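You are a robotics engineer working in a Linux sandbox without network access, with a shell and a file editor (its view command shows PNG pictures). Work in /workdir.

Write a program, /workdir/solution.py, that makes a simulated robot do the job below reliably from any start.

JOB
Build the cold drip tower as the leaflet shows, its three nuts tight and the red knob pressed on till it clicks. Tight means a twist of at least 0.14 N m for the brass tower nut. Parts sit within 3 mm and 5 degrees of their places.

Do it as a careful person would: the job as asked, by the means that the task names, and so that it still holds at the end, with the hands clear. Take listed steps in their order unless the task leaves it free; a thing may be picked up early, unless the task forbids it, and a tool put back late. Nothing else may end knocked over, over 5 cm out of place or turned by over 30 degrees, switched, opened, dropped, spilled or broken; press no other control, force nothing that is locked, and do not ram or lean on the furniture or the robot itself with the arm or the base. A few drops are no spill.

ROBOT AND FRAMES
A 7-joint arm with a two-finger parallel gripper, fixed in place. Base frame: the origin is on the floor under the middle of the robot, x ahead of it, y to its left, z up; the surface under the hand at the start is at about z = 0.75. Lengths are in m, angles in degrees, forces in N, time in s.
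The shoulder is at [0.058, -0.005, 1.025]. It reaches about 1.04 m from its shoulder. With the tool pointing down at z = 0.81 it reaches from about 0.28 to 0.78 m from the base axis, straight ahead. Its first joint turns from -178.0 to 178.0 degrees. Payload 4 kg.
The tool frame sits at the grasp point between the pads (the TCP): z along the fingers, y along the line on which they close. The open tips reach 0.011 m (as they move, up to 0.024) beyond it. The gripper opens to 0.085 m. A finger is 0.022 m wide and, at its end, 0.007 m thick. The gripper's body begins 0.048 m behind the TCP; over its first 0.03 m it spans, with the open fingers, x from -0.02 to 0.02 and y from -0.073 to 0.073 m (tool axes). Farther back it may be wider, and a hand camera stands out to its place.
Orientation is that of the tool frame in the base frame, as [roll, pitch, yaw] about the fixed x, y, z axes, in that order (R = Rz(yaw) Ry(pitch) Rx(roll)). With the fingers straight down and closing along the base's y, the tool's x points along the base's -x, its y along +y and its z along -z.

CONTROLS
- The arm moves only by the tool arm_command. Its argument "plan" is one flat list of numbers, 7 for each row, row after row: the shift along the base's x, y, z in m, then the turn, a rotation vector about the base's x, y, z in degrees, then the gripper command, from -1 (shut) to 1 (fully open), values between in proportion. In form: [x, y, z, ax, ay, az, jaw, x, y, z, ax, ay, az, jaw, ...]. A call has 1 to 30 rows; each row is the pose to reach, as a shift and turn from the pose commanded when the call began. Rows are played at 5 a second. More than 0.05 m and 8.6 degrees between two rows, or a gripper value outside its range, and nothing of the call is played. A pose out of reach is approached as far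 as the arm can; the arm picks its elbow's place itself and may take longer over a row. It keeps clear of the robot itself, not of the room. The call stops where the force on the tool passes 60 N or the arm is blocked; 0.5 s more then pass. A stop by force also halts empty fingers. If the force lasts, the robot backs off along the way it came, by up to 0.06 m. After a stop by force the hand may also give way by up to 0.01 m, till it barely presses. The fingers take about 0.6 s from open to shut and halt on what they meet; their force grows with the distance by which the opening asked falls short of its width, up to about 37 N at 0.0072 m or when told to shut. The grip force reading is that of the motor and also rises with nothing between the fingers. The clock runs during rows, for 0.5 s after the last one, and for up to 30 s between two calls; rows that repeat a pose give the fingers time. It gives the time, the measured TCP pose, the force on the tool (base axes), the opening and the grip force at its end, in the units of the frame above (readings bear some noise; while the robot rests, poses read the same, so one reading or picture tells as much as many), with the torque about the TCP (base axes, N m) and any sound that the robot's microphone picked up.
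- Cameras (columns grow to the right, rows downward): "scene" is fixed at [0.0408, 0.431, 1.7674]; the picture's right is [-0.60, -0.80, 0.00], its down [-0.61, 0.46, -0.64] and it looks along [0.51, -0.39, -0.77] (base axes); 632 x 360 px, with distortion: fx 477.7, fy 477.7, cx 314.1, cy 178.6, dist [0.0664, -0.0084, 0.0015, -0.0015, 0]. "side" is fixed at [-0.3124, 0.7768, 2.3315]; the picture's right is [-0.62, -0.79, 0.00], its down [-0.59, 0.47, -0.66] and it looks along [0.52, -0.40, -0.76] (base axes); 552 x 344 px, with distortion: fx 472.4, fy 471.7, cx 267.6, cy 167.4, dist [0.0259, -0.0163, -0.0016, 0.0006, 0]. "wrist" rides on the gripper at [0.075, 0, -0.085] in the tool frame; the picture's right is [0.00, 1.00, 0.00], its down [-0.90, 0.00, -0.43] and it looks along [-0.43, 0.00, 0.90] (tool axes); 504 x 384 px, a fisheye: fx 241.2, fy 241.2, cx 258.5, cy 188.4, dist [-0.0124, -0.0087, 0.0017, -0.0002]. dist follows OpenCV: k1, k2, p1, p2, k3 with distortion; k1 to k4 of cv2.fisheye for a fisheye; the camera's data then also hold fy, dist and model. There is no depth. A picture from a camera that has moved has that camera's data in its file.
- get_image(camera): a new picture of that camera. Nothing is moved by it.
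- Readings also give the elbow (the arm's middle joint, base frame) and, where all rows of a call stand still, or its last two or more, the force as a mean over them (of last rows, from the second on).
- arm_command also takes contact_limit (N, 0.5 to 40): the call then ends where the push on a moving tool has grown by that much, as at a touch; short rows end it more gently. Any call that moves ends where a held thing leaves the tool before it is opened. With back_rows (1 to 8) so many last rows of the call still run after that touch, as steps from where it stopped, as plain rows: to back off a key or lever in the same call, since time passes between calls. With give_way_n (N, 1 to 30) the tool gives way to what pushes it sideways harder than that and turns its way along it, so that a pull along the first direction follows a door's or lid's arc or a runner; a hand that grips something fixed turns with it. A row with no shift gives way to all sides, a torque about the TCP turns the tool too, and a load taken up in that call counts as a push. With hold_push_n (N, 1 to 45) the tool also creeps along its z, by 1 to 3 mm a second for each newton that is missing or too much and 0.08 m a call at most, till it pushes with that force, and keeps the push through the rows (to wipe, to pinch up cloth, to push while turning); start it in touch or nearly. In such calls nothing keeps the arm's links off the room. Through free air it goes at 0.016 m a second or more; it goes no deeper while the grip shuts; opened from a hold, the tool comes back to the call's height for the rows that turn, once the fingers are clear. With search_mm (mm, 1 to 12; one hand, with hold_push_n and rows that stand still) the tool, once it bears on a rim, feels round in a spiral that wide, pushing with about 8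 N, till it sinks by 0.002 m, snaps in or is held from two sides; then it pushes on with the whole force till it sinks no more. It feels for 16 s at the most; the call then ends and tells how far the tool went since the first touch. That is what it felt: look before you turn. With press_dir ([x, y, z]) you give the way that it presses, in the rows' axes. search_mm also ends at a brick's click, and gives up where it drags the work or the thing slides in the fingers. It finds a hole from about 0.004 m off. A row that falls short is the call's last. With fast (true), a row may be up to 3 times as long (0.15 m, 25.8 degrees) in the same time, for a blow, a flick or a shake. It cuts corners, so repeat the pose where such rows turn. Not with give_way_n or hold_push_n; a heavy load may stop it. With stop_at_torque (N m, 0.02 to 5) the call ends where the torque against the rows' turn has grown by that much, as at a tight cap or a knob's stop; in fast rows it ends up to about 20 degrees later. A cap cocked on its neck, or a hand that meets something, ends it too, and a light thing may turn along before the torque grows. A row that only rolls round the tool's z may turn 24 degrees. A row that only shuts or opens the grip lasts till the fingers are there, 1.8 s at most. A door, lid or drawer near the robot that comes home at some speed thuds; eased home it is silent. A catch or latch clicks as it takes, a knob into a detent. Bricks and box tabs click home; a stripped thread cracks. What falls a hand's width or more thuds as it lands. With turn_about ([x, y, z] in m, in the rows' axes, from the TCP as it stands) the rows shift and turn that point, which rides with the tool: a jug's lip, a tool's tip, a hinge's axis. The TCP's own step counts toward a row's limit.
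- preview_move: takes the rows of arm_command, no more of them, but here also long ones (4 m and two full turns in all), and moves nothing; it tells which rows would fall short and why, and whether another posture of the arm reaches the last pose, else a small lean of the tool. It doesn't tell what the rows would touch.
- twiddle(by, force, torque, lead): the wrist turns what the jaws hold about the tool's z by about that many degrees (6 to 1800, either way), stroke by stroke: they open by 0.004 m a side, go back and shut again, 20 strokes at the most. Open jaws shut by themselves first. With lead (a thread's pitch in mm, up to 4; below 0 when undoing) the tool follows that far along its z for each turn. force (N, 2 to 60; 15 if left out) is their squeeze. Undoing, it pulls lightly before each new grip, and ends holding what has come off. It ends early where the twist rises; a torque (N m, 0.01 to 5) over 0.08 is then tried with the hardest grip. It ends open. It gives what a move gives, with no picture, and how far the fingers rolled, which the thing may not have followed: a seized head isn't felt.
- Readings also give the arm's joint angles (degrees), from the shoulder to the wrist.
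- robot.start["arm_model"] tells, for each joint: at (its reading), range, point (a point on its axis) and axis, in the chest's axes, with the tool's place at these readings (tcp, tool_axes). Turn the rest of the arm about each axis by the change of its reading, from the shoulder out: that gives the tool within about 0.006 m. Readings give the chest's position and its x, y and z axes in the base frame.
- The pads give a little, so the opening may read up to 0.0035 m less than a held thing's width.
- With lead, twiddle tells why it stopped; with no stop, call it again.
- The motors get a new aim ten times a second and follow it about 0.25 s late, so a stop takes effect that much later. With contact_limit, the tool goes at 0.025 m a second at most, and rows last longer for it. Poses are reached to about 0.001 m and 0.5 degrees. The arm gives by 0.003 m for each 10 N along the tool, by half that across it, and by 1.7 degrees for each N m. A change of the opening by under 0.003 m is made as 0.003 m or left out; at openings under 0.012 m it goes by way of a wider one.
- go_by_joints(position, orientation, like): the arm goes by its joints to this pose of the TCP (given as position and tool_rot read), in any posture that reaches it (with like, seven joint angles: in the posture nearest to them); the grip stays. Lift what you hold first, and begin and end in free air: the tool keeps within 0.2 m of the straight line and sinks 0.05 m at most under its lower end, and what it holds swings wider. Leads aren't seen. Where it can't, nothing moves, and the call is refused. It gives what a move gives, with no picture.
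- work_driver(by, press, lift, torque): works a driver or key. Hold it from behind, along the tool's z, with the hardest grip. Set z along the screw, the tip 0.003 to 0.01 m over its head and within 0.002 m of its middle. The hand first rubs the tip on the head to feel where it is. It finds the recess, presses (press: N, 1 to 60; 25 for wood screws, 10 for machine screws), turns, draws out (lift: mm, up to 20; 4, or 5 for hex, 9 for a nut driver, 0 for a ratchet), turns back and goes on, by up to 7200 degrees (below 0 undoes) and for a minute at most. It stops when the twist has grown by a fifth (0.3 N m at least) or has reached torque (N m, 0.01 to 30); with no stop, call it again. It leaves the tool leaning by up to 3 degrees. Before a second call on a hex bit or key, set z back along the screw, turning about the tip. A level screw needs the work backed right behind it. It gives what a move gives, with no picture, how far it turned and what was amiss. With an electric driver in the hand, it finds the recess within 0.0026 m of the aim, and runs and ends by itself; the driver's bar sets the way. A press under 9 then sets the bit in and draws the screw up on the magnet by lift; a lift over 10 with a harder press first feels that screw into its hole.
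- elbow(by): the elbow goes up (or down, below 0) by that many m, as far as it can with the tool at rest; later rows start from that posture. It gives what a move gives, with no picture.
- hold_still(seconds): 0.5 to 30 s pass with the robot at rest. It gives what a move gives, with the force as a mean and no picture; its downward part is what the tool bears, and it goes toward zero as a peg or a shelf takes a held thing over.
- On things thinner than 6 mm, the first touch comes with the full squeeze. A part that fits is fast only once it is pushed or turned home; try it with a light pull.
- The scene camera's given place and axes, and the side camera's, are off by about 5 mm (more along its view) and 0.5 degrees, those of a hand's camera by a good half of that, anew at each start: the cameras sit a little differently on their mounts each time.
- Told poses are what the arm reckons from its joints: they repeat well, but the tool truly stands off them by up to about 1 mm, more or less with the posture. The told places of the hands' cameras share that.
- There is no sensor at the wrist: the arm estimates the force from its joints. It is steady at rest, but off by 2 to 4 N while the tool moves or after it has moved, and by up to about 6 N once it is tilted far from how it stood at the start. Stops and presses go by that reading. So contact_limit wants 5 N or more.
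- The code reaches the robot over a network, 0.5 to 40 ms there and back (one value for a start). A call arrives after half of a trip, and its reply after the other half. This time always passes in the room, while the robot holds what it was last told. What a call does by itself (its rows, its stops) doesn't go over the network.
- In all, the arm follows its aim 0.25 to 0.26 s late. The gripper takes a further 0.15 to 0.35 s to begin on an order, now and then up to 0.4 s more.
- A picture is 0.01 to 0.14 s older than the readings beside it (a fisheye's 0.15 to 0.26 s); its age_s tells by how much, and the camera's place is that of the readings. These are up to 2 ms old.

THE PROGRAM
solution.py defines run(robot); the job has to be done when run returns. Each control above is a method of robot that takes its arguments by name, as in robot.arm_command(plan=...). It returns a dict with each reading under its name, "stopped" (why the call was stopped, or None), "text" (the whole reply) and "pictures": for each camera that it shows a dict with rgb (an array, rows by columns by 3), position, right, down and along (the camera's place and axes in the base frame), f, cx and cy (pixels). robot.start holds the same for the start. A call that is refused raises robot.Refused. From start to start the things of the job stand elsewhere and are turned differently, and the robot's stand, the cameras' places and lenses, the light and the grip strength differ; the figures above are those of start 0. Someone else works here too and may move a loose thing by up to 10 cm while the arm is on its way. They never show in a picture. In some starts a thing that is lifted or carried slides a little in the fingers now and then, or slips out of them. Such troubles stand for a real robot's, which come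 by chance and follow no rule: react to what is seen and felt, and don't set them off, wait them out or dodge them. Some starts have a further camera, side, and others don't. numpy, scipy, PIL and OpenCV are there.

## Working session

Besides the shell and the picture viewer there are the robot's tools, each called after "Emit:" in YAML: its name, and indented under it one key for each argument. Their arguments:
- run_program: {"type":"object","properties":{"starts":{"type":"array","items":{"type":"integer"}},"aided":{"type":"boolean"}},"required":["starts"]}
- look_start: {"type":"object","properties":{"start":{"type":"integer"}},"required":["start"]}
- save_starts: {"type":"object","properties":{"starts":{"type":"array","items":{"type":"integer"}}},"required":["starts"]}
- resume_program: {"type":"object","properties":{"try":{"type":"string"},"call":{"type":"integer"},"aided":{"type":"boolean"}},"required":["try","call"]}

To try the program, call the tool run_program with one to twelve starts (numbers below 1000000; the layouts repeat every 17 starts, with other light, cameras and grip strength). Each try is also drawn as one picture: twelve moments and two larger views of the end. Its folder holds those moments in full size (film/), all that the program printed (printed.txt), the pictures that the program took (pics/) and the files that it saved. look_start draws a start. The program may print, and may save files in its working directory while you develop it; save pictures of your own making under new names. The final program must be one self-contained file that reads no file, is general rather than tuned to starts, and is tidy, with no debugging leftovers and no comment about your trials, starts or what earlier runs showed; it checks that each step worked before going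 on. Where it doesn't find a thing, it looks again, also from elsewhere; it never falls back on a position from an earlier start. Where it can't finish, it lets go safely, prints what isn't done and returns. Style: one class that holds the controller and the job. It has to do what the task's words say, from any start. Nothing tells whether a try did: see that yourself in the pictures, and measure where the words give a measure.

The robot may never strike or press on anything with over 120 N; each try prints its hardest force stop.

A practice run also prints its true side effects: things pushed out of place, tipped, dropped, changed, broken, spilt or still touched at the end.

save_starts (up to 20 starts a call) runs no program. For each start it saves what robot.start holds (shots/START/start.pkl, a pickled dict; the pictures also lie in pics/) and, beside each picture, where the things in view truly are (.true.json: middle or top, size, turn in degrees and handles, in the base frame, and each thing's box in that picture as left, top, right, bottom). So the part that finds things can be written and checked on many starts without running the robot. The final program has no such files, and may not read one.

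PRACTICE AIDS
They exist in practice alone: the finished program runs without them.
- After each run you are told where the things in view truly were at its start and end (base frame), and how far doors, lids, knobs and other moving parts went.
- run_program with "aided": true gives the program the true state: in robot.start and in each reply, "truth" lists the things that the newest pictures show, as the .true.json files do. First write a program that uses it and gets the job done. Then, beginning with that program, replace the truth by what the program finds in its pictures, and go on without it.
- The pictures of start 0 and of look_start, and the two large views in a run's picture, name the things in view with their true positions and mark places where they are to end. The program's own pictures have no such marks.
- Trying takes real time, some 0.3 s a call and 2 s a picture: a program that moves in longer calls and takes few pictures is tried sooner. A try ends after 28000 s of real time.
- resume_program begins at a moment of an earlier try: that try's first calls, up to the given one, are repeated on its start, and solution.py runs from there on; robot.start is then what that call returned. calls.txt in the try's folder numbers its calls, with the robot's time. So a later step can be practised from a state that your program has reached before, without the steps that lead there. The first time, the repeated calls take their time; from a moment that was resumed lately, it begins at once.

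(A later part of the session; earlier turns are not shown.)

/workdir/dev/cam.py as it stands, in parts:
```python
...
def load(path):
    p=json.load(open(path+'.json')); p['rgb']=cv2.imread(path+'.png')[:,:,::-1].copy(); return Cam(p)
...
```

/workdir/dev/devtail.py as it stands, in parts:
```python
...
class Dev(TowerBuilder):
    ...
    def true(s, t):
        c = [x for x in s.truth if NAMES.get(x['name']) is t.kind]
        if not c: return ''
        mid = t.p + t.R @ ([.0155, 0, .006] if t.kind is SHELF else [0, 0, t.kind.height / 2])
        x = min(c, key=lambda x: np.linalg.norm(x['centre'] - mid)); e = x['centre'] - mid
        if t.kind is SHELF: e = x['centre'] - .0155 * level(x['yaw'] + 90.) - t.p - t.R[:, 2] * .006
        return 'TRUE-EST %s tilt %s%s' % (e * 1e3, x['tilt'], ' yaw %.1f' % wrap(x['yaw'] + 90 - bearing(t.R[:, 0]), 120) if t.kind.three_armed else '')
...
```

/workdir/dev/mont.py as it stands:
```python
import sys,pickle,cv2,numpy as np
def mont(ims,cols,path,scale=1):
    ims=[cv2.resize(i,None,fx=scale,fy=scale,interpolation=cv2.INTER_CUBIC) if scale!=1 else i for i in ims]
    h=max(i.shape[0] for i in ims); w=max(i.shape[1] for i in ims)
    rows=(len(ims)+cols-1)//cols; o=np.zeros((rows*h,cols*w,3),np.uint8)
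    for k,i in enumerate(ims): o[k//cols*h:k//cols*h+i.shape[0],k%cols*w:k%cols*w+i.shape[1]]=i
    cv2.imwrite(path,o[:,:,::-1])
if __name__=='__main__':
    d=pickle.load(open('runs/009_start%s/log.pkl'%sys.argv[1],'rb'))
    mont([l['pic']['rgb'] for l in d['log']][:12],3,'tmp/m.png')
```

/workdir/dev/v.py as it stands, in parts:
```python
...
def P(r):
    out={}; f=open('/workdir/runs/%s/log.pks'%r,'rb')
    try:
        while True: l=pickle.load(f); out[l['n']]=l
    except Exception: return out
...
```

```bash
cd /workdir && cat src/50_job.py
```

```text
    # ------------------------------------------------------------------ handling parts

    def pick(self, thing, station):
        """Takes a part, after looking from close by that it is still there."""
        part, grip = thing.kind, station.grip
        thing.home = self.spot_for(part, thing.p, thing.R)
        thing.R = station.R @ grip.R.T
        self.set_jaws(part.width + PICK_SPARE)
        self.travel(station.q)
        self.move(station.p + UP * station.rise, station.R)
        if self.align([thing], [self.look()]) < CLOSE_MERIT:
            self.decoys.append(thing)
            raise RuntimeError("the %s is not where it was seen" % part.name)
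        p, R = thing.p + thing.R @ grip.p, thing.R @ grip.R
        self.move(p + UP * (station.rise - 0.01), R)
        self.ease_to(p + UP * 4 * MM)
        if self.align([thing], [self.look()]) < LEAST_MERIT:
            raise RuntimeError("the %s is not between the fingers" % part.name)
        self.move(thing.p + thing.R @ grip.p, thing.R @ grip.R)
        self.set_jaws(0)
        if abs(self.width - part.width) > 4.5 * MM:
            raise RuntimeError("the fingers did not close on the %s" % part.name)
        view = self.look()
        if part.three_armed:
            self.search([thing], [view], *SHELF_PLAY)
        self.fit([[thing]], [view], ON_TABLE / [2, 2, 1, 1, 1, 1])
        thing.home.p, self.held = thing.p, thing
        self.note_grip()
        self.trace_load(view)
        if not self.shift(UP * station.rise):
            raise RuntimeError("the %s could not be lifted" % part.name)

    def ease_to(self, p):
        """Goes to a place that should be free, slowly enough to stop at a touch."""
        if not any(self.move(p, step=5 * MM, contact_limit=10) for _ in range(2)):
            raise RuntimeError("the hand met something on its way")

    def line_up(self, goal, height, aside=np.zeros(3), yaw=0.0):
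        """Brings the held part into the attitude of the goal and over it, with its foot at this height."""
        part = self.held
        R = squared(part.R, goal.R)
        if part.kind.three_armed:
            R = turn(UP * (wrap(bearing(goal.R[:, 0]) - bearing(R[:, 0]), 120) + yaw)) @ R
        self.line = goal.p + aside
        if not self.move(at_height(self.line, height) + R @ self.grip.p, R @ self.grip.R):
            raise RuntimeError("the %s could not be lined up" % part.kind.name)

    def carry(self, goal):
        """Takes the held part to where it hangs over the goal."""
        part = self.held.kind
        station = self.stations(part, goal, [self.grip], PLACE_SPARE, self.columns(goal.around))[0]
        if station.gap < -MM:
            raise RuntimeError("the %s sits badly in the fingers" % part.name)
        self.travel(station.q)
        self.line_up(goal, goal.p[2] + goal.rise)

    def descend(self, goal, lowest):
        """Lowers the held part, edging towards its line, till it touches or is this low; slowly where it may touch."""
        part, rows = self.held, []
        z, off = part.p[2], (self.line - part.p)[:2]
        while z > lowest and len(rows) < 30:
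            likely = z < goal.p[2] + 0.012 or -0.018 < z - goal.entry < 0.008 or goal.rise < 0.05
            z = max(z - (2 * MM if likely else 5 * MM), lowest)
            rows.append([*off * min(0.5, MM / (span(off) + 1e-9)), z - part.p[2], 0, 0, 0])
        if rows:
            self.play(rows, contact_limit=7)
            self.check_hold()

    def bear_down(self, **options):
        self.play([np.zeros(6)] * 4, hold_push_n=8, press_dir=[0, 0, -1], **options)
        self.check_hold()

    def coax(self, goal, seated):
        """Pushes on a part that bears short of its place, then feels for the hole; tells whether it sank."""
        part, sunk = self.held, self.held.p[2] - 1.2 * MM
        self.bear_down()
        for _ in range(2):
            if part.p[2] > max(sunk, seated):
                self.bear_down(search_mm=4)
                self.line_up(goal, part.p[2] + MM, (part.p - goal.p) / 2)
        return part.p[2] < sunk

    def hop(self, goal):
        """Lifts a part that has caught on a rod and tries it at places round about; tells whether it sank."""
        stuck, middle = self.held.p[2], self.line - goal.p
        for count, offset in enumerate(HOPS if stuck > goal.entry - 4 * MM else 0.6 * HOPS[:6]):
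            self.line_up(goal, stuck + 3 * MM, middle + offset, (0, 0.8, -0.8)[count % 3])
            self.descend(goal, stuck - 5 * MM)
            if stuck - 3 * MM < self.held.p[2] and abs(self.held.p[2] - stuck) > 0.7 * MM:
                self.descend(goal, stuck - 5 * MM)
            if self.held.p[2] < stuck - 3 * MM:
                return True
        self.line_up(goal, stuck + MM, middle)
        return False

    def sink(self, goal):
        """Lowers the held part to its place by touch; tells whether it got there."""
        part, seat, depth = self.held, goal.p[2], goal.entry - goal.p[2]
        seated = seat + np.clip(depth / 4, MM, 3 * MM) if depth else np.inf
        self.descend(goal, goal.entry + 5 * MM)
        while part.p[2] > seat + MM:
            before = part.p[2]
            self.descend(goal, seat - 4 * MM)
            if part.p[2] > max(before - 1.5 * MM, seat + MM):
                on_rod = part.kind in (PILLAR, SHELF) and part.p[2] > seated
                if not (on_rod and self.hop(goal) or self.coax(goal, np.inf if on_rod else seated)):
                    break
        near_enough = seat + np.clip(depth / 3, 2 * MM, 5 * MM)
        if part.p[2] > near_enough:
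            self.find_in_hand(self.look())
        return part.p[2] < near_enough or not depth

    def check_hold(self):
        if self.width < self.held.kind.width - 5 * MM:
            raise RuntimeError("the %s has left the fingers" % self.held.kind.name)

    def let_go(self, goal):
        """Opens the fingers a little and draws them up and clear."""
        part, self.held = self.held, None
        part.p, part.R = goal.p, squared(part.R, goal.R)
        self.set_jaws(part.kind.width + PLACE_SPARE + MM)
        clear = max(goal.p[2] + goal.rise, part.p[2] + part.kind.height + 0.02)
        if not self.shift(UP * (clear + tip_reach(self.width) + 0.005 - self.p[2]), step=0.015):
            raise RuntimeError("the hand could not leave the %s" % part.kind.name)
        return part

    def put_down(self, spot):
        self.carry(spot)
        self.find_in_hand(self.look())
        self.line_up(spot, spot.p[2] + spot.rise - 4 * MM)
        if not self.sink(spot):
            raise RuntimeError("the %s could not be put down" % self.held.kind.name)
        thing = self.let_go(spot)
        if self.align([thing], [self.look()]) < LEAST_MERIT:
            raise RuntimeError("the %s does not stand where it was put" % thing.kind.name)

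    def restage(self, thing, keep_clear=()):
        """Moves a part to a free spot of the table that is within easy reach."""
        spot = self.free_spot(thing, keep_clear)
        choice = self.choose([thing], grips_for(thing.kind, (0, 15, 30, 45)), spot)
        if not choice:
            raise RuntimeError("the hand cannot get at the %s" % thing.kind.name)
        self.pick(*choice)
        self.put_down(spot)

    # ------------------------------------------------------------------ the job

    def rod_distances(self):
        return span(self.base.p + ROD_CIRCLE * level(THIRDS) @ self.base.R.T - self.shoulder)

    def draw_base_in(self):
        """Drags the base a stretch nearer, unless the hand can already stand upright over each of its rods."""
        if self.rod_distances().max() < FARTHEST_ROD:
            self.rods = ROD_CIRCLE * level(THIRDS[np.argsort(-self.rod_distances())])
            return
        haul = next((haul for haul in self.hauls() if self.station_for_haul(haul).gap > 4 * MM), None)
        if not haul or self.drags >= 8:
            raise RuntimeError("the base stands too far off")
        for thing in haul.in_way:
            self.restage(thing, haul.lane)
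        self.drags += 1
        self.drag(haul, self.station_for_haul(haul))

    def drag(self, haul, station):
        """Drags the base by a rod, and looks where it ended."""
        self.set_jaws(ROD.width + ROD_SPARE)
        self.travel(station.q)
        self.move(station.p + UP * station.rise, station.R)
        if self.agreement([self.base], [self.look()])[0] < LEAST_MERIT / 2:
            raise RuntimeError("the base is no longer where it was seen")
        self.ease_to(station.p)
        self.set_jaws(0)
        if self.width < ROD.width / 3:
            raise RuntimeError("the fingers did not close on the rod")
        try:
            self.shift(haul.shift, step=5 * MM, contact_limit=40)
        finally:
            way = at_height(self.p - station.p, 0)
            veer = wrap(bearing(haul.shift) - bearing(haul.rod - self.base.p))
            swing = turn(UP * veer * (1 - np.exp(-span(way) / 0.12)))
            self.put_tower(haul.rod + way + swing @ (self.base.p - haul.rod), swing @ self.base.R)
        self.set_jaws(ROD.width + ROD_SPARE)
        self.shift(UP * station.rise, step=0.015)
        self.find_tower(self.views_of_tower())

    def fetch(self, task):
        """Takes a part for this step in a grip that suits its place in the tower."""
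        grips = grips_for(task.kind, task.leans, task.offsets)
        for _ in range(3):
            things = self.loose(task.kind)
            if not things:
                raise RuntimeError("no %s is to be seen" % task.kind.name)
            choice = self.choose(things, grips, self.seat_of(task))
            if choice:
                return self.pick(*choice)
            if task.kind not in ON_THE_TABLE:
                break
            self.restage(min(things, key=lambda thing: span(thing.p - self.shoulder)))
        raise RuntimeError("there is no grip that gets the %s to its place" % task.kind.name)

    def look_down_on(self, spot):
        """A view of the tower from above, with nothing of the hand before it."""
        heading = bearing(spot - self.shoulder)
        views = self.tour([(at_height(spot - 0.06 * level(heading), self.tower_top() + 0.06), heading, 0)])
        return views[0] if views else self.look()

    def sight_tower(self, view, support):
        """Follows the tower, and the part in it that matters now, as far as they show past the hand's load."""
        if self.agreement(self.tower(), [view])[0] < LEAST_MERIT / 2:
            raise RuntimeError("the tower is no longer where it was seen")
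        self.fit([self.tower()], [view], ON_TABLE / 6, (1.5, 1.25))
        self.fit([[support]], [view], ON_TABLE / 12, (1.25,))

    def install(self, task):
        """Sets the held part into the tower; one that the tower holds fast is taken to be on."""
        self.carry(self.seat_of(task))
        for _ in range(3):
            view = self.look()
            self.sight_tower(view, self.seat_of(task).support)
            self.find_in_hand(view)
            goal = self.seat_of(task)
            self.line_up(goal, goal.p[2] + goal.rise - 3 * MM)
            self.sounds = ""
            if self.sink(goal) or not self.draw_out(goal):
                break
        else:
            raise RuntimeError("the %s does not go into its place" % task.kind.name)
        if task.kind is NUT:
            self.tighten()
            goal.p[2] = NUT_HOME
        if task.kind is KNOB:
            self.press_on()
            goal.p[2] = KNOB_HOME
        self.held.placed = True
        self.inspect(self.let_go(goal))

    def draw_out(self, goal):
        """Lifts the held part off the tower again; where it is held fast it is set back, and that is told."""
        start = self.p
        if self.shift(UP * (goal.p[2] + goal.rise - self.held.p[2]), step=5 * MM, contact_limit=14):
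            return True
        self.move(start, step=3 * MM, contact_limit=25)
        return False

    def inspect(self, part):
        """Looks that a part sits in its place, and notes how the tower stands now."""
        views = [self.look_down_on(self.base.p)]
        if self.align(self.tower(), views, 10 * MM) < 1.6 * LEAST_MERIT or self.align([part], views, 2 * MM) < LEAST_MERIT:
            views = self.views_of_tower()
            self.find_tower(views)
            if self.align([part], views, 2 * MM) < LEAST_MERIT / 2:
                part.placed = False
                raise RuntimeError("the %s is not in its place" % part.kind.name)

    def tighten(self):
        """Runs the nut down its thread and pulls it tight; notes it if that fails."""
        rolled = 0
        for _ in range(6):
            self.take(self.robot.twiddle(by=1800, force=20, torque=NUT_TORQUE, lead=NUT_PITCH))
            rolled += self.now["fingers rolled"]
            if self.now["stopped"]:
                break
        self.jaw = 2 * self.width / FULL_WIDTH - 1
        if "torque asked for" not in (self.now["stopped"] or ""):
            self.faults.append("a nut did not get tight")
        elif rolled < NUT_LEAST_TURN:
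            self.faults.append("a nut got tight before it was down")

    def press_on(self):
        """Presses the knob harder and harder till it clicks."""
        for force in (15, 25, 35, 45):
            if "snap" not in self.sounds:
                self.play([np.zeros(6)] * 10, hold_push_n=force, press_dir=[0, 0, -1])
        if "snap" not in self.sounds:
            self.faults.append("the knob did not click")

    def rise_clear(self):
        """Lifts the hand and its load straight up over what stands right by it."""
        spheres, columns = self.load_shape(), self.columns()
        lowest = (self.p[2] + spheres[:, :3] @ self.R[2] - spheres[:, 3]).min()
        beside = span(columns[:, :2] - self.p[:2]) < columns[:, 2] + 0.05
        self.shift(UP * max(columns[beside, 3].max(initial=TABLE) + 0.015 - lowest, 0), step=0.012)

    def free_hand(self):
        """Gets the hand clear after a mishap, and puts back what it holds."""
        self.rest()
        if self.held and self.width < self.held.kind.width - 5 * MM:
            self.held = None
        if not self.held and self.jaw < -0.99:
            self.set_jaws(self.width + PLACE_SPARE)
        self.rise_clear()
        if self.held:
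            self.put_down(self.held.home)

    def give_up(self):
        """Leaves the hand empty and clear; what cannot be put back is lowered onto whatever is under it."""
        with contextlib.suppress(*self.mishaps):
            self.free_hand()
        if self.held:
            with contextlib.suppress(*self.mishaps):
                self.shift(UP * (TABLE - self.held.p[2]), step=5 * MM, contact_limit=8)
            with contextlib.suppress(*self.mishaps):
                self.let_go(self.spot_for(self.held.kind, self.held.p, self.held.R))

    def next_job(self):
        """Does the next thing that is to be done."""
        if not self.calibrated:
            self.survey()
        elif self.rods is None:
            self.draw_base_in()
        else:
            task = STEPS[len(self.tower()) - 1]
            self.fetch(task)
            self.install(task)

    def work(self):
        """Goes through the leaflet; after a mishap it looks again and tries anew."""
        failures = 0
        while len(self.tower()) <= len(STEPS) and failures < 6:
            try:
                if failures:
                    self.free_hand()
                    self.survey()
                self.next_job()
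                failures = 0
            except self.mishaps as mishap:
                print("Mishap:", mishap)
                failures += 1
        if failures:
            self.give_up()
        self.faults += ["the %s is not in" % task.kind.name for task in STEPS[max(len(self.tower()) - 1, 0):]]
        print("Not done: " + "; ".join(self.faults) if self.faults else "The tower is built.")


def run(robot):
    TowerBuilder(robot).work()
```

```bash
cd /workdir && cat dev/devtail.py dev/v.py dev/t32.py dev/ed.py build.sh; ls; ls runs tries 2>/dev/null | head -100
```

```text
import pickle, time, traceback
FULL = False
STRESS = 2.0
np.set_printoptions(suppress=True, linewidth=200, precision=1)
NAMES = {'tower base': BASE, 'wooden pillar': PILLAR, 'ring shelf': SHELF, 'banded carafe': CARAFE, 'carafe funnel': FUNNEL, 'amber grounds glass': AMBER,
         'steel filter': FILTER, 'spreader dish': DISH, 'blue water glass': BLUE, 'valve needle': NEEDLE, 'wooden lid': LID}


class Spy:
    def __init__(s, robot): s.r = robot; s.start = robot.start; s.Refused = robot.Refused; s.last = None; s.n = 0
    def __getattr__(s, name):
        def call(**k):
            s.last = getattr(s.r, name)(**k); s.n += 1; return s.last
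        return call


class Dev(TowerBuilder):
    def __init__(s, robot):
        super().__init__(Spy(robot)); s.file = open('log.pks', 'wb'); s.out = open('dev.txt', 'w'); s.looks = 0; s.tag = ''; s.t0 = time.time(); s.truth = []; s.known = set(robot.start); s.rng = np.random.default_rng(int(abs(robot.start['position'][0]) * 1e4))
    def say(s, *a): print("%4.0f" % s.now["clock"], *[str(x).replace("the force on the tool changed by as much as was asked; the commanded pose now lies on the row's line, as far along as the tool got", "TOUCH") for x in a], file=s.out, flush=True)
    def take(s, reply):
        super().take(reply)
        extra = [l for l in reply['text'].split('\n') if l.split(':')[0] not in s.known and not l.startswith(("joints allow", "strokes", "mean force"))]
        extra = [l for l in extra if not l.startswith('stops so far')]
        if 'heard' in reply['text']: extra.append(repr(reply.get('heard')))
        if extra: s.say('      >', ' | '.join(extra).replace('; the commanded pose is now the measured one', '')[:260], 'foot' if s.held else 'tcp', (s.held.p if s.held else s.p) * 1e3, 'F', s.force, 'w%.1f' % (s.width * 1e3))
    def state(s):
        return [(t.kind.name, t.p.copy(), t.R.copy(), t.placed, t is s.held) for t in s.things]
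    def look(s):
        v = super().look(); r = s.robot.last; s.truth = r.get('truth') or []; s.looks += 1
        pickle.dump(dict(n=s.looks, tag=s.tag, q=s.now['joint angles'], position=s.now['position'], tool_rot=s.now['tool_rot'], opening=s.now['opening'], pic=r['pictures']['wrist'],
                         truth=s.truth, things=s.state(), mount=s.mount.copy(), grip=s.grip and (s.grip.p, s.grip.R), traced=s.traced, clock=s.now['clock']), s.file); s.file.flush()
        s.view = v; return v
    def true(s, t):
        c = [x for x in s.truth if NAMES.get(x['name']) is t.kind]
        if not c: return ''
        mid = t.p + t.R @ ([.0155, 0, .006] if t.kind is SHELF else [0, 0, t.kind.height / 2])
        x = min(c, key=lambda x: np.linalg.norm(x['centre'] - mid)); e = x['centre'] - mid
        if t.kind is SHELF: e = x['centre'] - .0155 * level(x['yaw'] + 90.) - t.p - t.R[:, 2] * .006
        return 'TRUE-EST %s tilt %s%s' % (e * 1e3, x['tilt'], ' yaw %.1f' % wrap(x['yaw'] + 90 - bearing(t.R[:, 0]), 120) if t.kind.three_armed else '')
    def align(s, group, views, reach=5 * MM):
        p, R = group[0].p, group[0].R; a = super().align(group, views, reach); t = group[0]
        s.say('   #%d confirm' % s.looks, t.kind.name, len(group), 'agree %.2f' % a, 'moved', (t.p - p)[:2] * 1e3, '%.1f' % turn_between(R, t.R)[2], s.true(t)); return a
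    def bear_down(s, **k):
        p = s.p; super().bear_down(**k); s.say('      BEAR', 'search' if k else '', (s.p - p) * 1e3, 'foot %.1f' % (s.held.p[2] * 1e3), 'F', s.force)
    def find_in_hand(s, view):
        t = s.held; p, R = t.p, t.R; a = s.agreement([t], [view])[0]; super().find_in_hand(view)
        s.say('      in hand agree %.2f>%.2f' % (a, s.agreement([t], [view])[0]), 'moved', (t.p - p) * 1e3, 'turn(tool)', turn_between(R, t.R) @ s.R, 'w%.1f' % (s.width * 1e3), s.true(t))
    def survey(s):
        s.tag = 'survey'; s.say('SURVEY from #%d' % (s.looks + 1))
        try: super().survey()
        except RuntimeError as e: s.say('MISHAP in survey', e); raise
        s.say('   mount', np.round(s.mount * [1e3, 1e3, 1e3, 10, 10, 10], 1), 'base %.3f' % span(s.base.p - s.shoulder), ' '.join('%s %.2f' % (t.kind.name[:4], t.merit) for t in s.things if not t.placed and t is not s.rack))
    def pick(s, thing, station):
        s.tag = 'pick'; s.say('PICK', thing.kind.name, thing.p[:2] * 1e3, 'lean %.0f gap %.1f' % (np.degrees(np.arctan2(station.R[2, 0], -station.R[2, 2])), station.gap * 1e3), np.degrees(station.q).round(), 'real %.0f call %d' % (time.time() - s.t0, s.robot.n))
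        super().pick(thing, station); s.tag = 'held'; s.say('      gripped', s.true(thing.home and Record(kind=thing.kind, p=thing.home.p, R=thing.R)), 'traced', len(s.traced), 'grip-plan', (s.grip.p - station.grip.p) * 1e3)
        s.tag = 'lifted'; v = s.look(); s.tag = 'held'; s.say('      #%d lifted agree %.2f' % (s.looks, s.agreement([thing], [v])[0]), s.true(thing))
    def inspect(s, part):
        s.tag = 'inspect'; super().inspect(part)
    def descend(s, goal, lowest):
        super().descend(goal, lowest)
        if not s.now['stopped']: s.say('      down to', (s.held.p - goal.p) * 1e3)
    def draw_out(s, goal):
        ok = super().draw_out(goal); s.say('   NOTE draw_out', ok); return ok
    def sight_tower(s, view, support):
        p = support.p; super().sight_tower(view, support)
        s.say('   #%d sight agree %.2f' % (s.looks, s.agreement(s.tower(), [view])[0]), support.kind.name, 'agree %.2f' % s.agreement([support], [view])[0], 'moved', (support.p - p)[:2] * 1e3, 'off base', (support.p - s.base.p)[:2] * 1e3, s.true(support))
    def line_up(s, goal, height):
        if STRESS and goal.support is not None and not hasattr(goal, 'err'):
            goal.err = STRESS * MM * level(s.rng.uniform(0, 360)); goal.p = goal.p + goal.err; s.say('      stress', goal.err @ s.R * 1e3)
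        super().line_up(goal, height)
    def tighten(s):
        if FULL: super().tighten()
    def sink(s, goal):
        ok = super().sink(goal); s.say('   sink', ok, 'off', (s.held.p - goal.p) * 1e3, 'F', s.force); return ok
    def let_go(s, goal):
        s.tag = 'after'; goal.p = goal.p - getattr(goal, 'err', 0); return super().let_go(goal)
    def drag(s, haul, station):
        s.tag = 'drag'; s.say('DRAG', haul.shift * 1e3, 'gap %.1f' % (station.gap * 1e3), 'off %.0f' % wrap(bearing(station.R[:, 1]) - bearing(haul.shift), 180), np.degrees(station.q).round()); super().drag(haul, station)
    def go_by_joints(s, q):
        q0 = s.q; ok = super().go_by_joints(q); s.say('      by joints', ok, np.degrees(q - q0).round()); return ok
    def next_job(s):
        try: super().next_job()
        except RuntimeError as e: s.say('MISHAP', e); raise
    def free_hand(s):
        try: super().free_hand()
        except RuntimeError as e: s.say('MISHAP in recovery', e); raise


def run(robot):
    d = Dev(robot)
    try: d.work()
    except Exception: d.say(traceback.format_exc()); print(traceback.format_exc()[-600:])
    d.say('END real %.0f' % (time.time() - d.t0))
import sys,pickle,glob,os,time
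sys.path.insert(0,'/workdir/dev')
from mont import mont
exec(compile(''.join(open(f).read() for f in sorted(glob.glob('/workdir/src/*.py'))).replace('"name": name,','"name": name, "pieces": outline,'),'src','exec'))
np.set_printoptions(suppress=True,linewidth=200,precision=2)
M0=np.r_[np.array([2.29,1.63,-9.11])*1e-3,[-.24,-.06,-.08]]
START=pickle.load(open('/workdir/shots/0/start.pkl','rb'))
class Fake:
    start=START; Refused=KeyError
    def hold_still(s,**k): return s.now
    def get_image(s,**k): return {'pictures':{'wrist':s.pic}}
def builder(m=np.zeros(6)):
    b=TowerBuilder(Fake()); b.mount=np.array(m); return b
def see(b,l):
    b.robot.now={'position':l['position'],'tool_rot':l['tool_rot'],'opening':l['opening'],'joint angles':l['q']}; b.robot.pic=l['pic']; v=TowerBuilder.look(b); v.tag=l['tag']; v.rgb=l['pic']['rgb']; return v
def L(r):
    d=pickle.load(open('/workdir/runs/%s/log.pkl'%r,'rb')); return d['log'] if isinstance(d,dict) else d
SETS=['009_start%d'%i for i in range(9)]+['021_start%d'%i for i in (0,17,9,10,11,12,13,14,15,16)]
NAMES={'tower base':BASE,'wooden pillar':PILLAR,'ring shelf':SHELF,'banded carafe':CARAFE,'carafe funnel':FUNNEL,'amber grounds glass':AMBER,'steel filter':FILTER,'spreader dish':DISH,'blue water glass':BLUE,'valve needle':NEEDLE,'wooden lid':LID}
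def truth(tr):
    out=[]
    for t in tr:
        if t['name'] not in NAMES: continue
        k=NAMES[t['name']]; p=np.array([*t['centre'][:2],t['foot_top_z'][0]]); yaw=t['yaw']+90
        if k is SHELF: p=p-.0155*level(yaw)
        out.append(Record(kind=k,p=p,R=turn(UP*yaw),placed=k is BASE))
    return out
def truth0(r):
    import json
    n=int(r.split('start')[1])%17
    d=json.load(open(glob.glob('/workdir/shots/%d/pics/*scene.true.json'%n)[0])); 
    return truth(d if isinstance(d,list) else d['things'])
def draw(b,v,things,s=3,col=(255,0,255)):
    im=cv2.resize(v.rgb,None,fx=s,fy=s,interpolation=cv2.INTER_CUBIC)
    for t in things:
        P,uv,n,f=trace(v,joint_outline([t]),t.p[None],np.eye(3)[None]); ok=f[0]&b.in_sight(v,P[0],uv[0],[t])
        for x in uv[0][ok]: cv2.circle(im,tuple(int(round(c)) for c in (x+.5)*s-.5),1,col,-1)
    return im
def zoom(b,v,t,size=330,things=None,margin=1.25):
    c=t.p+t.R[:,2]*t.kind.height*.6; uv=project(v,c); r=max(t.kind.radius,t.kind.height*.45)*margin/np.linalg.norm(c-v.eye)*241
    s=size/(2*r); A=np.array([[s,0,size/2-s*uv[0]],[0,s,size/2-s*uv[1]]]); im=cv2.warpAffine(v.rgb,A,(size,size),flags=cv2.INTER_CUBIC)
    for t in things or [t]:
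        P,uv,n,f=trace(v,joint_outline([t]),t.p[None],np.eye(3)[None]); ok=f[0]&b.in_sight(v,P[0],uv[0],[t])
        for x in uv[0][ok]@A[:,:2].T+A[:,2]: cv2.circle(im,tuple(int(round(c)) for c in x),1,(255,0,255),-1)
    return im
KN={k.name:k for k in [BASE,PILLAR,NEEDLE,RACK,*ON_THE_TABLE]}
def P(r):
    out={}; f=open('/workdir/runs/%s/log.pks'%r,'rb')
    try:
        while True: l=pickle.load(f); out[l['n']]=l
    except Exception: return out
def at(l,mount=None,state=None):
    """builder + view as they were at this logged look"""
    b=builder(l['mount'] if mount is None else mount); b.things=[Record(kind=KN[n],p=p.copy(),R=R.copy(),placed=pl) for n,p,R,pl,h in (state or l)['things']]
    for t,x in zip(b.things,(state or l)['things']):
        if x[4]: b.held=t; b.grip=Record(p=l['grip'][0],R=l['grip'][1],cost=0); b.traced=l.get('traced')
        if t.kind is BASE: b.base=t
        if t.kind is RACK: b.rack=t
    return b,see(b,l)
exec(open('dev/v.py').read())
def surveys(ls):
    out=[];cur=[]
    for n,l in ls.items():
        if l['tag']=='survey': cur.append(n)
        elif cur: out.append(cur); cur=[]
    return out
ims=[]
for r,k,first in (('026_start41',PILLAR,66),('026_start63',PILLAR,None),('026_start40',SHELF,54)):
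    ls=P(r); S=surveys(ls); s=[x for x in S if x[0]==first][0] if first else S[2]
    print(r,s[0],s[-1]); b,_=at(ls[s[-1]+1]); views=[see(b,ls[n]) for n in s]; old=[see(b,ls[n]) for n in S[0]]
    tr=[t for n in s for t in ls[n]['truth'] if t['tilt']>2][0]; C=np.array(tr['centre'])
    b.things=[t for t in b.things if not(t.kind is SHELF and k is SHELF and span(t.p-C)<.05)]
    b.map_table(views); near=(span(MAP-C)<.35)*b.top
    b.paint(near,np.vstack([np.zeros((0,4))]+[columns_of(t) for t in b.things if t.kind is k]),0,0)
    t0=time.time(); G=list(b.resting_guesses(k,views,{},near)); t1=time.time()
    for g in G: g.p0=middle_of(g); b.settle(g,b.nearest(views,g.p),3)
    print(len(G),t1-t0,time.time()-t1)
    for g in sorted(G,key=lambda g:-g.merit)[:9]: print('  %.2f old %.2f'%(g.merit,b.agreement([g],b.nearest(old,g.p))[0]),'err',(C-middle_of(g))*1e3,'moved',(middle_of(g)-g.p0)*1e3,'tilt %.0f'%np.degrees(np.arccos(g.R[2,2])))
    g=max(G,key=lambda g:g.merit); ims+=[zoom(b,v,g,330,margin=1.6) for v in b.nearest(views,g.p,4)]
cv2.imwrite('/tmp/a.png',np.vstack([np.hstack(ims[i:i+4]) for i in (0,4,8)])[...,::-1])
def sub(f,a,b,n=1):
    s=open(f).read(); assert s.count(a)>=1,(f,a); open(f,'w').write(s.replace(a,b) if n==0 else s.replace(a,b,n))
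def between(f,a,b,new):
    s=open(f).read(); i=s.index(a); j=s.index(b,i) if b else len(s); open(f,'w').write(s[:i]+new+s[j:])
#!/bin/sh
# ./build.sh -> final program; ./build.sh dev -> with logging subclass
cd /workdir && cat src/*.py > solution.py && [ -n "$1" ] && cat dev/devtail.py >> solution.py
python3 -c "import ast;ast.parse(open('/workdir/solution.py').read())" && wc -l /workdir/solution.py
__pycache__
build.sh
dev
exp
mk.sh
pics
runs
shots
solution.py
src
start0
tmp
runs:
002_start0
003_start0
004_start0
005_start0
006_start0
007_start0
008_start0
008_start3
009_start0
009_start1
009_start2
009_start3
009_start4
009_start5
009_start6
009_start7
009_start8
010_start0
011_start0
012_start0
013_start0
014_start0
015_start0
016_start0
017_start0
018_start0
019_start0
020_start0
021_start0
021_start10
021_start11
021_start12
021_start13
021_start14
021_start15
021_start16
021_start17
021_start9
022_start1
022_start8
023_start18
023_start19
023_start20
023_start22
023_start24
023_start29
024_start21
024_start23
024_start25
024_start26
024_start27
024_start31
024_start34
024_start36
024_start46
025_start0
026_start40
026_start41
026_start43
026_start49
026_start53
026_start63
```

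```bash
cd /workdir; ls runs/026_start40; cat runs/026_start40/printed.txt | tail -20; python3 - <<'E'
import json,glob,collections
names=collections.defaultdict(list)
for n in range(17):
    for f in glob.glob('shots/%d/pics/*.true.json'%n):
        d=json.load(open(f)); d=d if isinstance(d,list) else d['things']
        for t in d: names[t['name']].append((n,t))
for k,v in names.items(): print(k,len(set(n for n,_ in v)),{a:b for a,b in v[0][1].items() if a in('size','foot_top_z','centre')})
E
```

```text
calls.txt
dev.txt
film
film.png
log.pks
pics
printed.txt
solution.py
Mishap: stopped in row 4: the held thing left the tool; the commanded pose is now the measured one
Mishap: the shelf is not where it was seen
Mishap: the shelf is not where it was seen
Mishap: no shelf is to be seen
Mishap: the shelf is not where it was seen
Mishap: the shelf is not where it was seen
Mishap: the shelf is not where it was seen
Mishap: no shelf is to be seen
Mishap: no shelf is to be seen
Not done: the shelf is not in; the nut is not in; the nut is not in; the nut is not in; the blue glass is not in; the needle is not in; the lid is not in; the knob is not in
tower base 17 {'centre': [0.655, -0.029, 0.877], 'size': [0.16, 0.16, 0.254], 'foot_top_z': [0.75, 1.004]}
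wooden pillar 17 {'centre': [0.491, 0.282, 0.81], 'size': [0.018, 0.018, 0.1], 'foot_top_z': [0.76, 0.86]}
ring shelf 17 {'centre': [0.709, 0.169, 0.756], 'size': [0.133, 0.119, 0.012], 'foot_top_z': [0.75, 0.762]}
banded carafe 17 {'centre': [0.804, 0.046, 0.785], 'size': [0.064, 0.062, 0.07], 'foot_top_z': [0.75, 0.82]}
carafe funnel 17 {'centre': [0.446, -0.01, 0.758], 'size': [0.056, 0.056, 0.017], 'foot_top_z': [0.75, 0.767]}
amber grounds glass 17 {'centre': [0.502, -0.301, 0.781], 'size': [0.056, 0.055, 0.062], 'foot_top_z': [0.75, 0.812]}
steel filter 17 {'centre': [0.379, -0.431, 0.777], 'size': [0.039, 0.039, 0.054], 'foot_top_z': [0.75, 0.804]}
spreader dish 17 {'centre': [0.492, -0.166, 0.757], 'size': [0.06, 0.06, 0.014], 'foot_top_z': [0.75, 0.764]}
blue water glass 17 {'centre': [0.723, -0.485, 0.789], 'size': [0.064, 0.062, 0.078], 'foot_top_z': [0.75, 0.828]}
valve needle 17 {'centre': [0.527, 0.136, 0.812], 'size': [0.013, 0.013, 0.1], 'foot_top_z': [0.762, 0.862]}
```

```bash
cd /workdir && grep -nE "MISHAP|PICK|SURVEY|DRAG|mount" runs/026_start40/dev.txt | cut -c1-230 | tail -40
```

```text
100: 374 PICK pillar [484.  111.1] lean 58 gap 12.0 [ 52.  32.   1. 136. -84. -56.  13.] real 365 call 209
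140: 472 PICK shelf [781.6 -74. ] lean 0 gap 12.0 [-4. 68. -0. 32. -0. 80. 49.] real 510 call 263
188: 649 MISHAP stopped in row 4: the held thing left the tool; the commanded pose is now the measured one
189: 654 SURVEY from #54
192: 703    mount [-0.3 -0.7 -0.  -1.  -1.   1.5] base 0.550 pill 0.72 pill 0.66 pill 0.65 need 0.44 shel 0.86 shel 0.30 lid 0.83 ambe 0.51 blue 0.33 nut 0.72 knob 0.69 nut 0.64 nut 0.57 filt 0.55
193: 703 PICK shelf [ 558.2 -372.1] lean 0 gap 12.0 [-38.  50.  -0.  72.   0.  58. 105.] real 907 call 365
195: 722 MISHAP the shelf is not where it was seen
196: 723 SURVEY from #69
201: 783    mount [-0.3 -0.7 -0.  -1.  -1.   1.5] base 0.550 pill 0.67 pill 0.67 pill 0.63 need 0.42 shel 0.87 shel 0.28 dish 0.95 lid 0.85 ambe 0.48 blue 0.35 nut 0.77 knob 0.69 nut 0.62 nut 0.54 filt 0.53
202: 783 PICK shelf [523.9 529. ] lean 0 gap 12.0 [51. 63. -0. 42.  0. 74. 47.] real 963 call 416
204: 806 MISHAP the shelf is not where it was seen
205: 808 SURVEY from #83
209: 870    mount [-0.3 -0.7 -0.  -1.  -1.   1.5] base 0.550 pill 0.73 pill 0.69 pill 0.69 need 0.44 shel 0.88 dish 0.93 lid 0.81 ambe 0.49 blue 0.36 nut 0.72 knob 0.69 nut 0.61 nut 0.56 filt 0.55
210: 870 PICK shelf [816.4 163. ] lean 10 gap 12.0 [10. 72.  0. 22. -9. 80. 60.] real 1023 call 471
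234: 940 PICK amber glass [ 726.9 -559.5] lean 45 gap 12.0 [-40.  61.  -0.  57.   0.  17.   0.] real 1097 call 509
244: 974 PICK amber glass [ 342.1 -402.4] lean 0 gap 12.0 [-55.  36.  -0.  92.   0.  52.   0.] real 1124 call 538
270:1056 PICK filter [ 673.6 -388. ] lean 4 gap 12.0 [-32.  68.   0.  25.  -0.  83.   3.] real 1276 call 577
284:1092 PICK dish [ 564.1 -374.9] lean 0 gap 12.0 [-37.  55.  -0.  61.   0.  64.   2.] real 1316 call 605
302:1149 PICK pillar [534.6  99.3] lean 25 gap 12.0 [  9.  19.  -4. 118.   7.  18.  -9.] real 1454 call 638
321:1194 PICK pillar [546.1 147.9] lean 25 gap 12.0 [ 15.  21.  -3. 114.   6.  20.  -8.] real 1562 call 670
341:1240 PICK pillar [557.4 196.7] lean 25 gap 12.0 [ 21.  24.  -1. 109.   4.  22.  -5.] real 1691 call 703
356:1279 MISHAP no shelf is to be seen
357:1281 SURVEY from #145
360:1330    mount [-0.3 -0.7 -0.  -1.  -1.   1.5] base 0.550 need 0.46 shel 0.28 lid 0.84 blue 0.34 nut 0.77 knob 0.70 nut 0.66 nut 0.65
361:1330 PICK shelf [535.7 694.2] lean 25 gap 12.0 [58. 70. -0. 33. -1. 53.  2.] real 1819 call 775
363:1352 MISHAP the shelf is not where it was seen
364:1354 SURVEY from #159
368:1412    mount [-0.3 -0.7 -0.  -1.  -1.   1.5] base 0.550 need 0.44 shel 0.31 lid 0.84 blue 0.39 nut 0.75 knob 0.67 nut 0.65 nut 0.60
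369:1412 PICK shelf [535.9 720.1] lean 45 gap 12.0 [ 45.  73.   1.  37. -46.  44.  70.] real 1874 call 828
371:1432 MISHAP the shelf is not where it was seen
372:1434 SURVEY from #173
376:1492    mount [-0.3 -0.7 -0.  -1.  -1.   1.5] base 0.550 need 0.51 shel 0.25 lid 0.83 blue 0.34 nut 0.73 nut 0.73 knob 0.69 nut 0.63
377:1492 PICK shelf [536.  621.5] lean 20 gap 12.0 [47. 66.  0. 40. -8. 55. 23.] real 1929 call 883
379:1511 MISHAP the shelf is not where it was seen
380:1513 SURVEY from #188
383:1569    mount [-0.3 -0.7 -0.  -1.  -1.   1.5] base 0.550 need 0.35 lid 0.84 blue 0.33 nut 0.71 knob 0.69 nut 0.65 nut 0.62
384:1569 MISHAP no shelf is to be seen
385:1576 SURVEY from #201
389:1629    mount [-0.3 -0.7 -0.  -1.  -1.   1.5] base 0.550 need 0.50 lid 0.83 blue 0.38 nut 0.73 nut 0.73 knob 0.69 nut 0.62
390:1629 MISHAP no shelf is to be seen
```

```bash
cd /workdir && cat > dev/t33.py <<'E'
exec(open('dev/v.py').read())
ls=P('026_start40')
ims=[]
for n in (157,158,171,172,186,187):
    l=ls[n]; im=l['pic']['rgb'].copy(); cv2.putText(im,'%d %s'%(n,l['tag']),(5,20),0,.6,(255,0,255),2); ims.append(im); print(n,l['tag'],np.array(l['position']))
cv2.imwrite('/tmp/a.png',np.vstack([np.hstack(ims[:3]),np.hstack(ims[3:])])[...,::-1])
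E
python3 dev/t33.py
```

```text
157 survey [ 0.28 -0.46  1.08]
158 pick [0.5  0.7  0.82]
171 survey [ 0.38 -0.39  1.08]
172 pick [0.57 0.71 0.82]
186 survey [ 0.33 -0.44  1.08]
187 pick [0.56 0.6  0.82]
```

View /tmp/a.png

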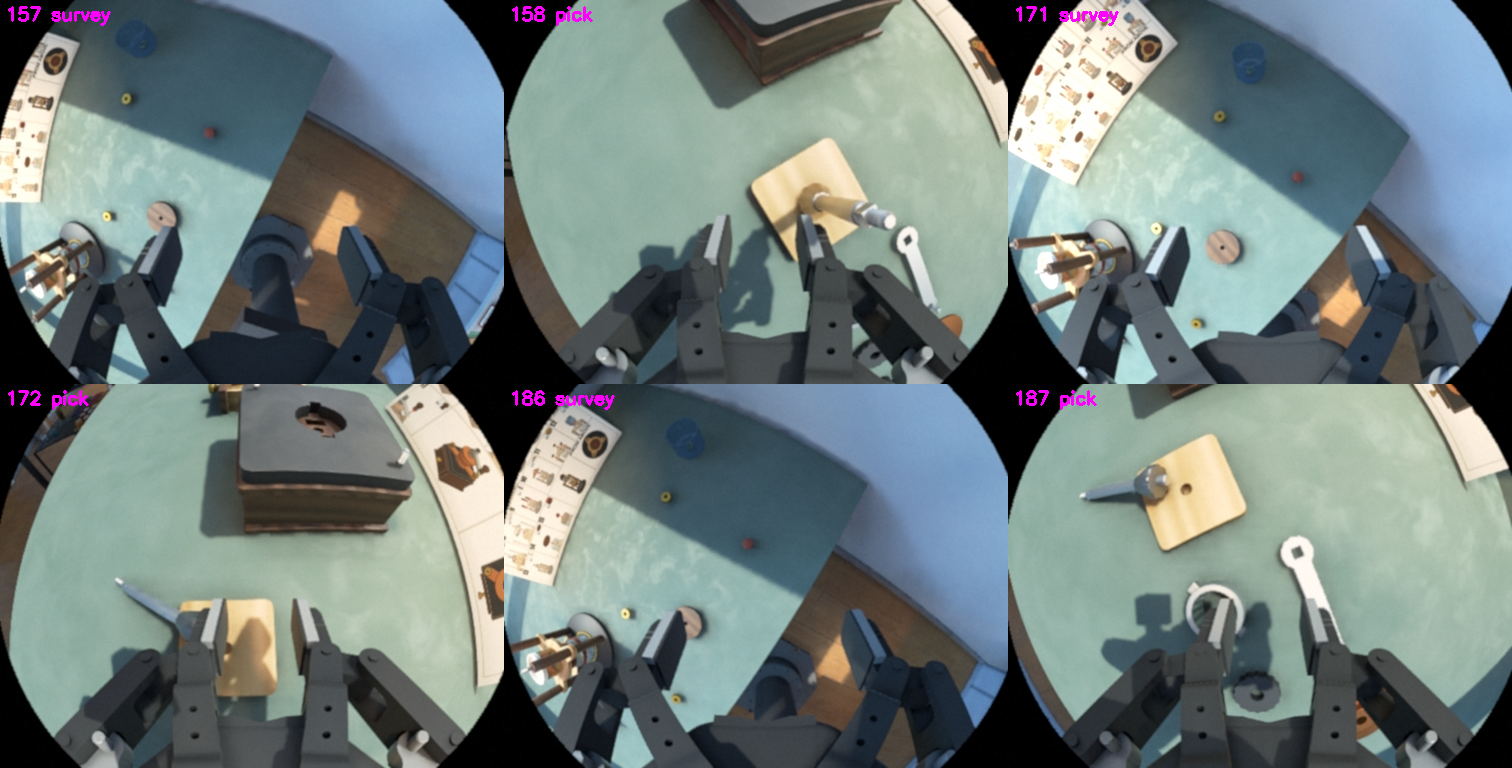

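```bash
cd /workdir && python3 - <<'E'
import glob,re,collections
import numpy as np
M=collections.defaultdict(list)
for f in sorted(glob.glob('runs/02[3-6]_*/dev.txt')):
    first=True
    for l in open(f):
        if ' mount ' in l:
            for k,v in re.findall(r'([a-z]{3,4}) (-?\d\.\d\d)(?= |$)',l.split('base')[1]): M[k].append((float(v),f[5:16]+('' if first else '*')))
            first=False
for k,v in M.items():
    v.sort(); print(k,len(v),'med %.2f'%np.median([a for a,_ in v]),' '.join('%.2f(%s)'%(a,b.replace('_start',':')) for a,b in v[:9]))
E
```

```text
pill 216 med 0.67 0.26(026:63*) 0.55(026:63*) 0.55(026:63*) 0.57(023:24) 0.57(023:24*) 0.57(026:63) 0.58(023:24*) 0.58(024:23) 0.58(026:40)
need 65 med 0.45 0.29(024:23) 0.35(026:40*) 0.35(026:63*) 0.36(026:40) 0.38(026:63*) 0.39(023:22) 0.39(024:31) 0.39(026:49) 0.41(023:24*)
shel 91 med 0.88 0.25(026:40*) 0.28(026:40*) 0.28(026:40*) 0.30(026:40*) 0.31(026:40*) 0.81(024:31*) 0.83(024:31*) 0.83(026:63*) 0.84(024:34*)
cara 30 med 0.58 0.46(023:29*) 0.47(023:29*) 0.53(023:19*) 0.53(023:20) 0.53(023:29*) 0.54(023:29*) 0.56(023:19) 0.56(024:26) 0.56(026:49)
funn 30 med 0.89 0.69(024:26) 0.72(026:43) 0.73(023:24*) 0.78(023:24) 0.78(026:41*) 0.79(024:27) 0.79(026:41) 0.82(024:31) 0.84(023:22)
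dish 40 med 0.94 0.87(023:24*) 0.89(024:31) 0.89(026:41*) 0.91(024:34) 0.91(026:43) 0.92(023:18) 0.92(024:26) 0.92(026:41*) 0.93(023:22)
lid 65 med 0.81 0.52(023:18) 0.72(026:49*) 0.75(023:19*) 0.75(023:22) 0.76(023:24*) 0.76(026:49) 0.77(026:63*) 0.78(023:20*) 0.78(023:24*)
ambe 36 med 0.67 0.46(026:40) 0.48(026:40*) 0.49(024:23) 0.49(026:40*) 0.51(026:40*) 0.52(023:24*) 0.55(026:41*) 0.57(023:24) 0.60(023:18)
blue 65 med 0.39 0.32(023:20*) 0.32(024:26) 0.32(026:63*) 0.33(023:24*) 0.33(026:40*) 0.33(026:40*) 0.34(023:18) 0.34(026:40*) 0.34(026:40*)
filt 39 med 0.55 0.38(024:26) 0.41(026:49) 0.42(026:43) 0.44(023:19) 0.44(024:25) 0.46(023:18) 0.46(024:36) 0.46(026:63*) 0.47(023:22)
nut 181 med 0.73 0.53(026:41*) 0.54(026:40*) 0.55(023:18) 0.55(023:22) 0.56(026:40*) 0.56(026:41*) 0.57(024:26) 0.57(024:34) 0.57(024:34*)
knob 65 med 0.67 0.50(024:31) 0.53(024:31*) 0.60(023:24*) 0.61(023:22) 0.61(023:24*) 0.61(023:24*) 0.61(024:25) 0.62(023:20*) 0.62(023:24)
```

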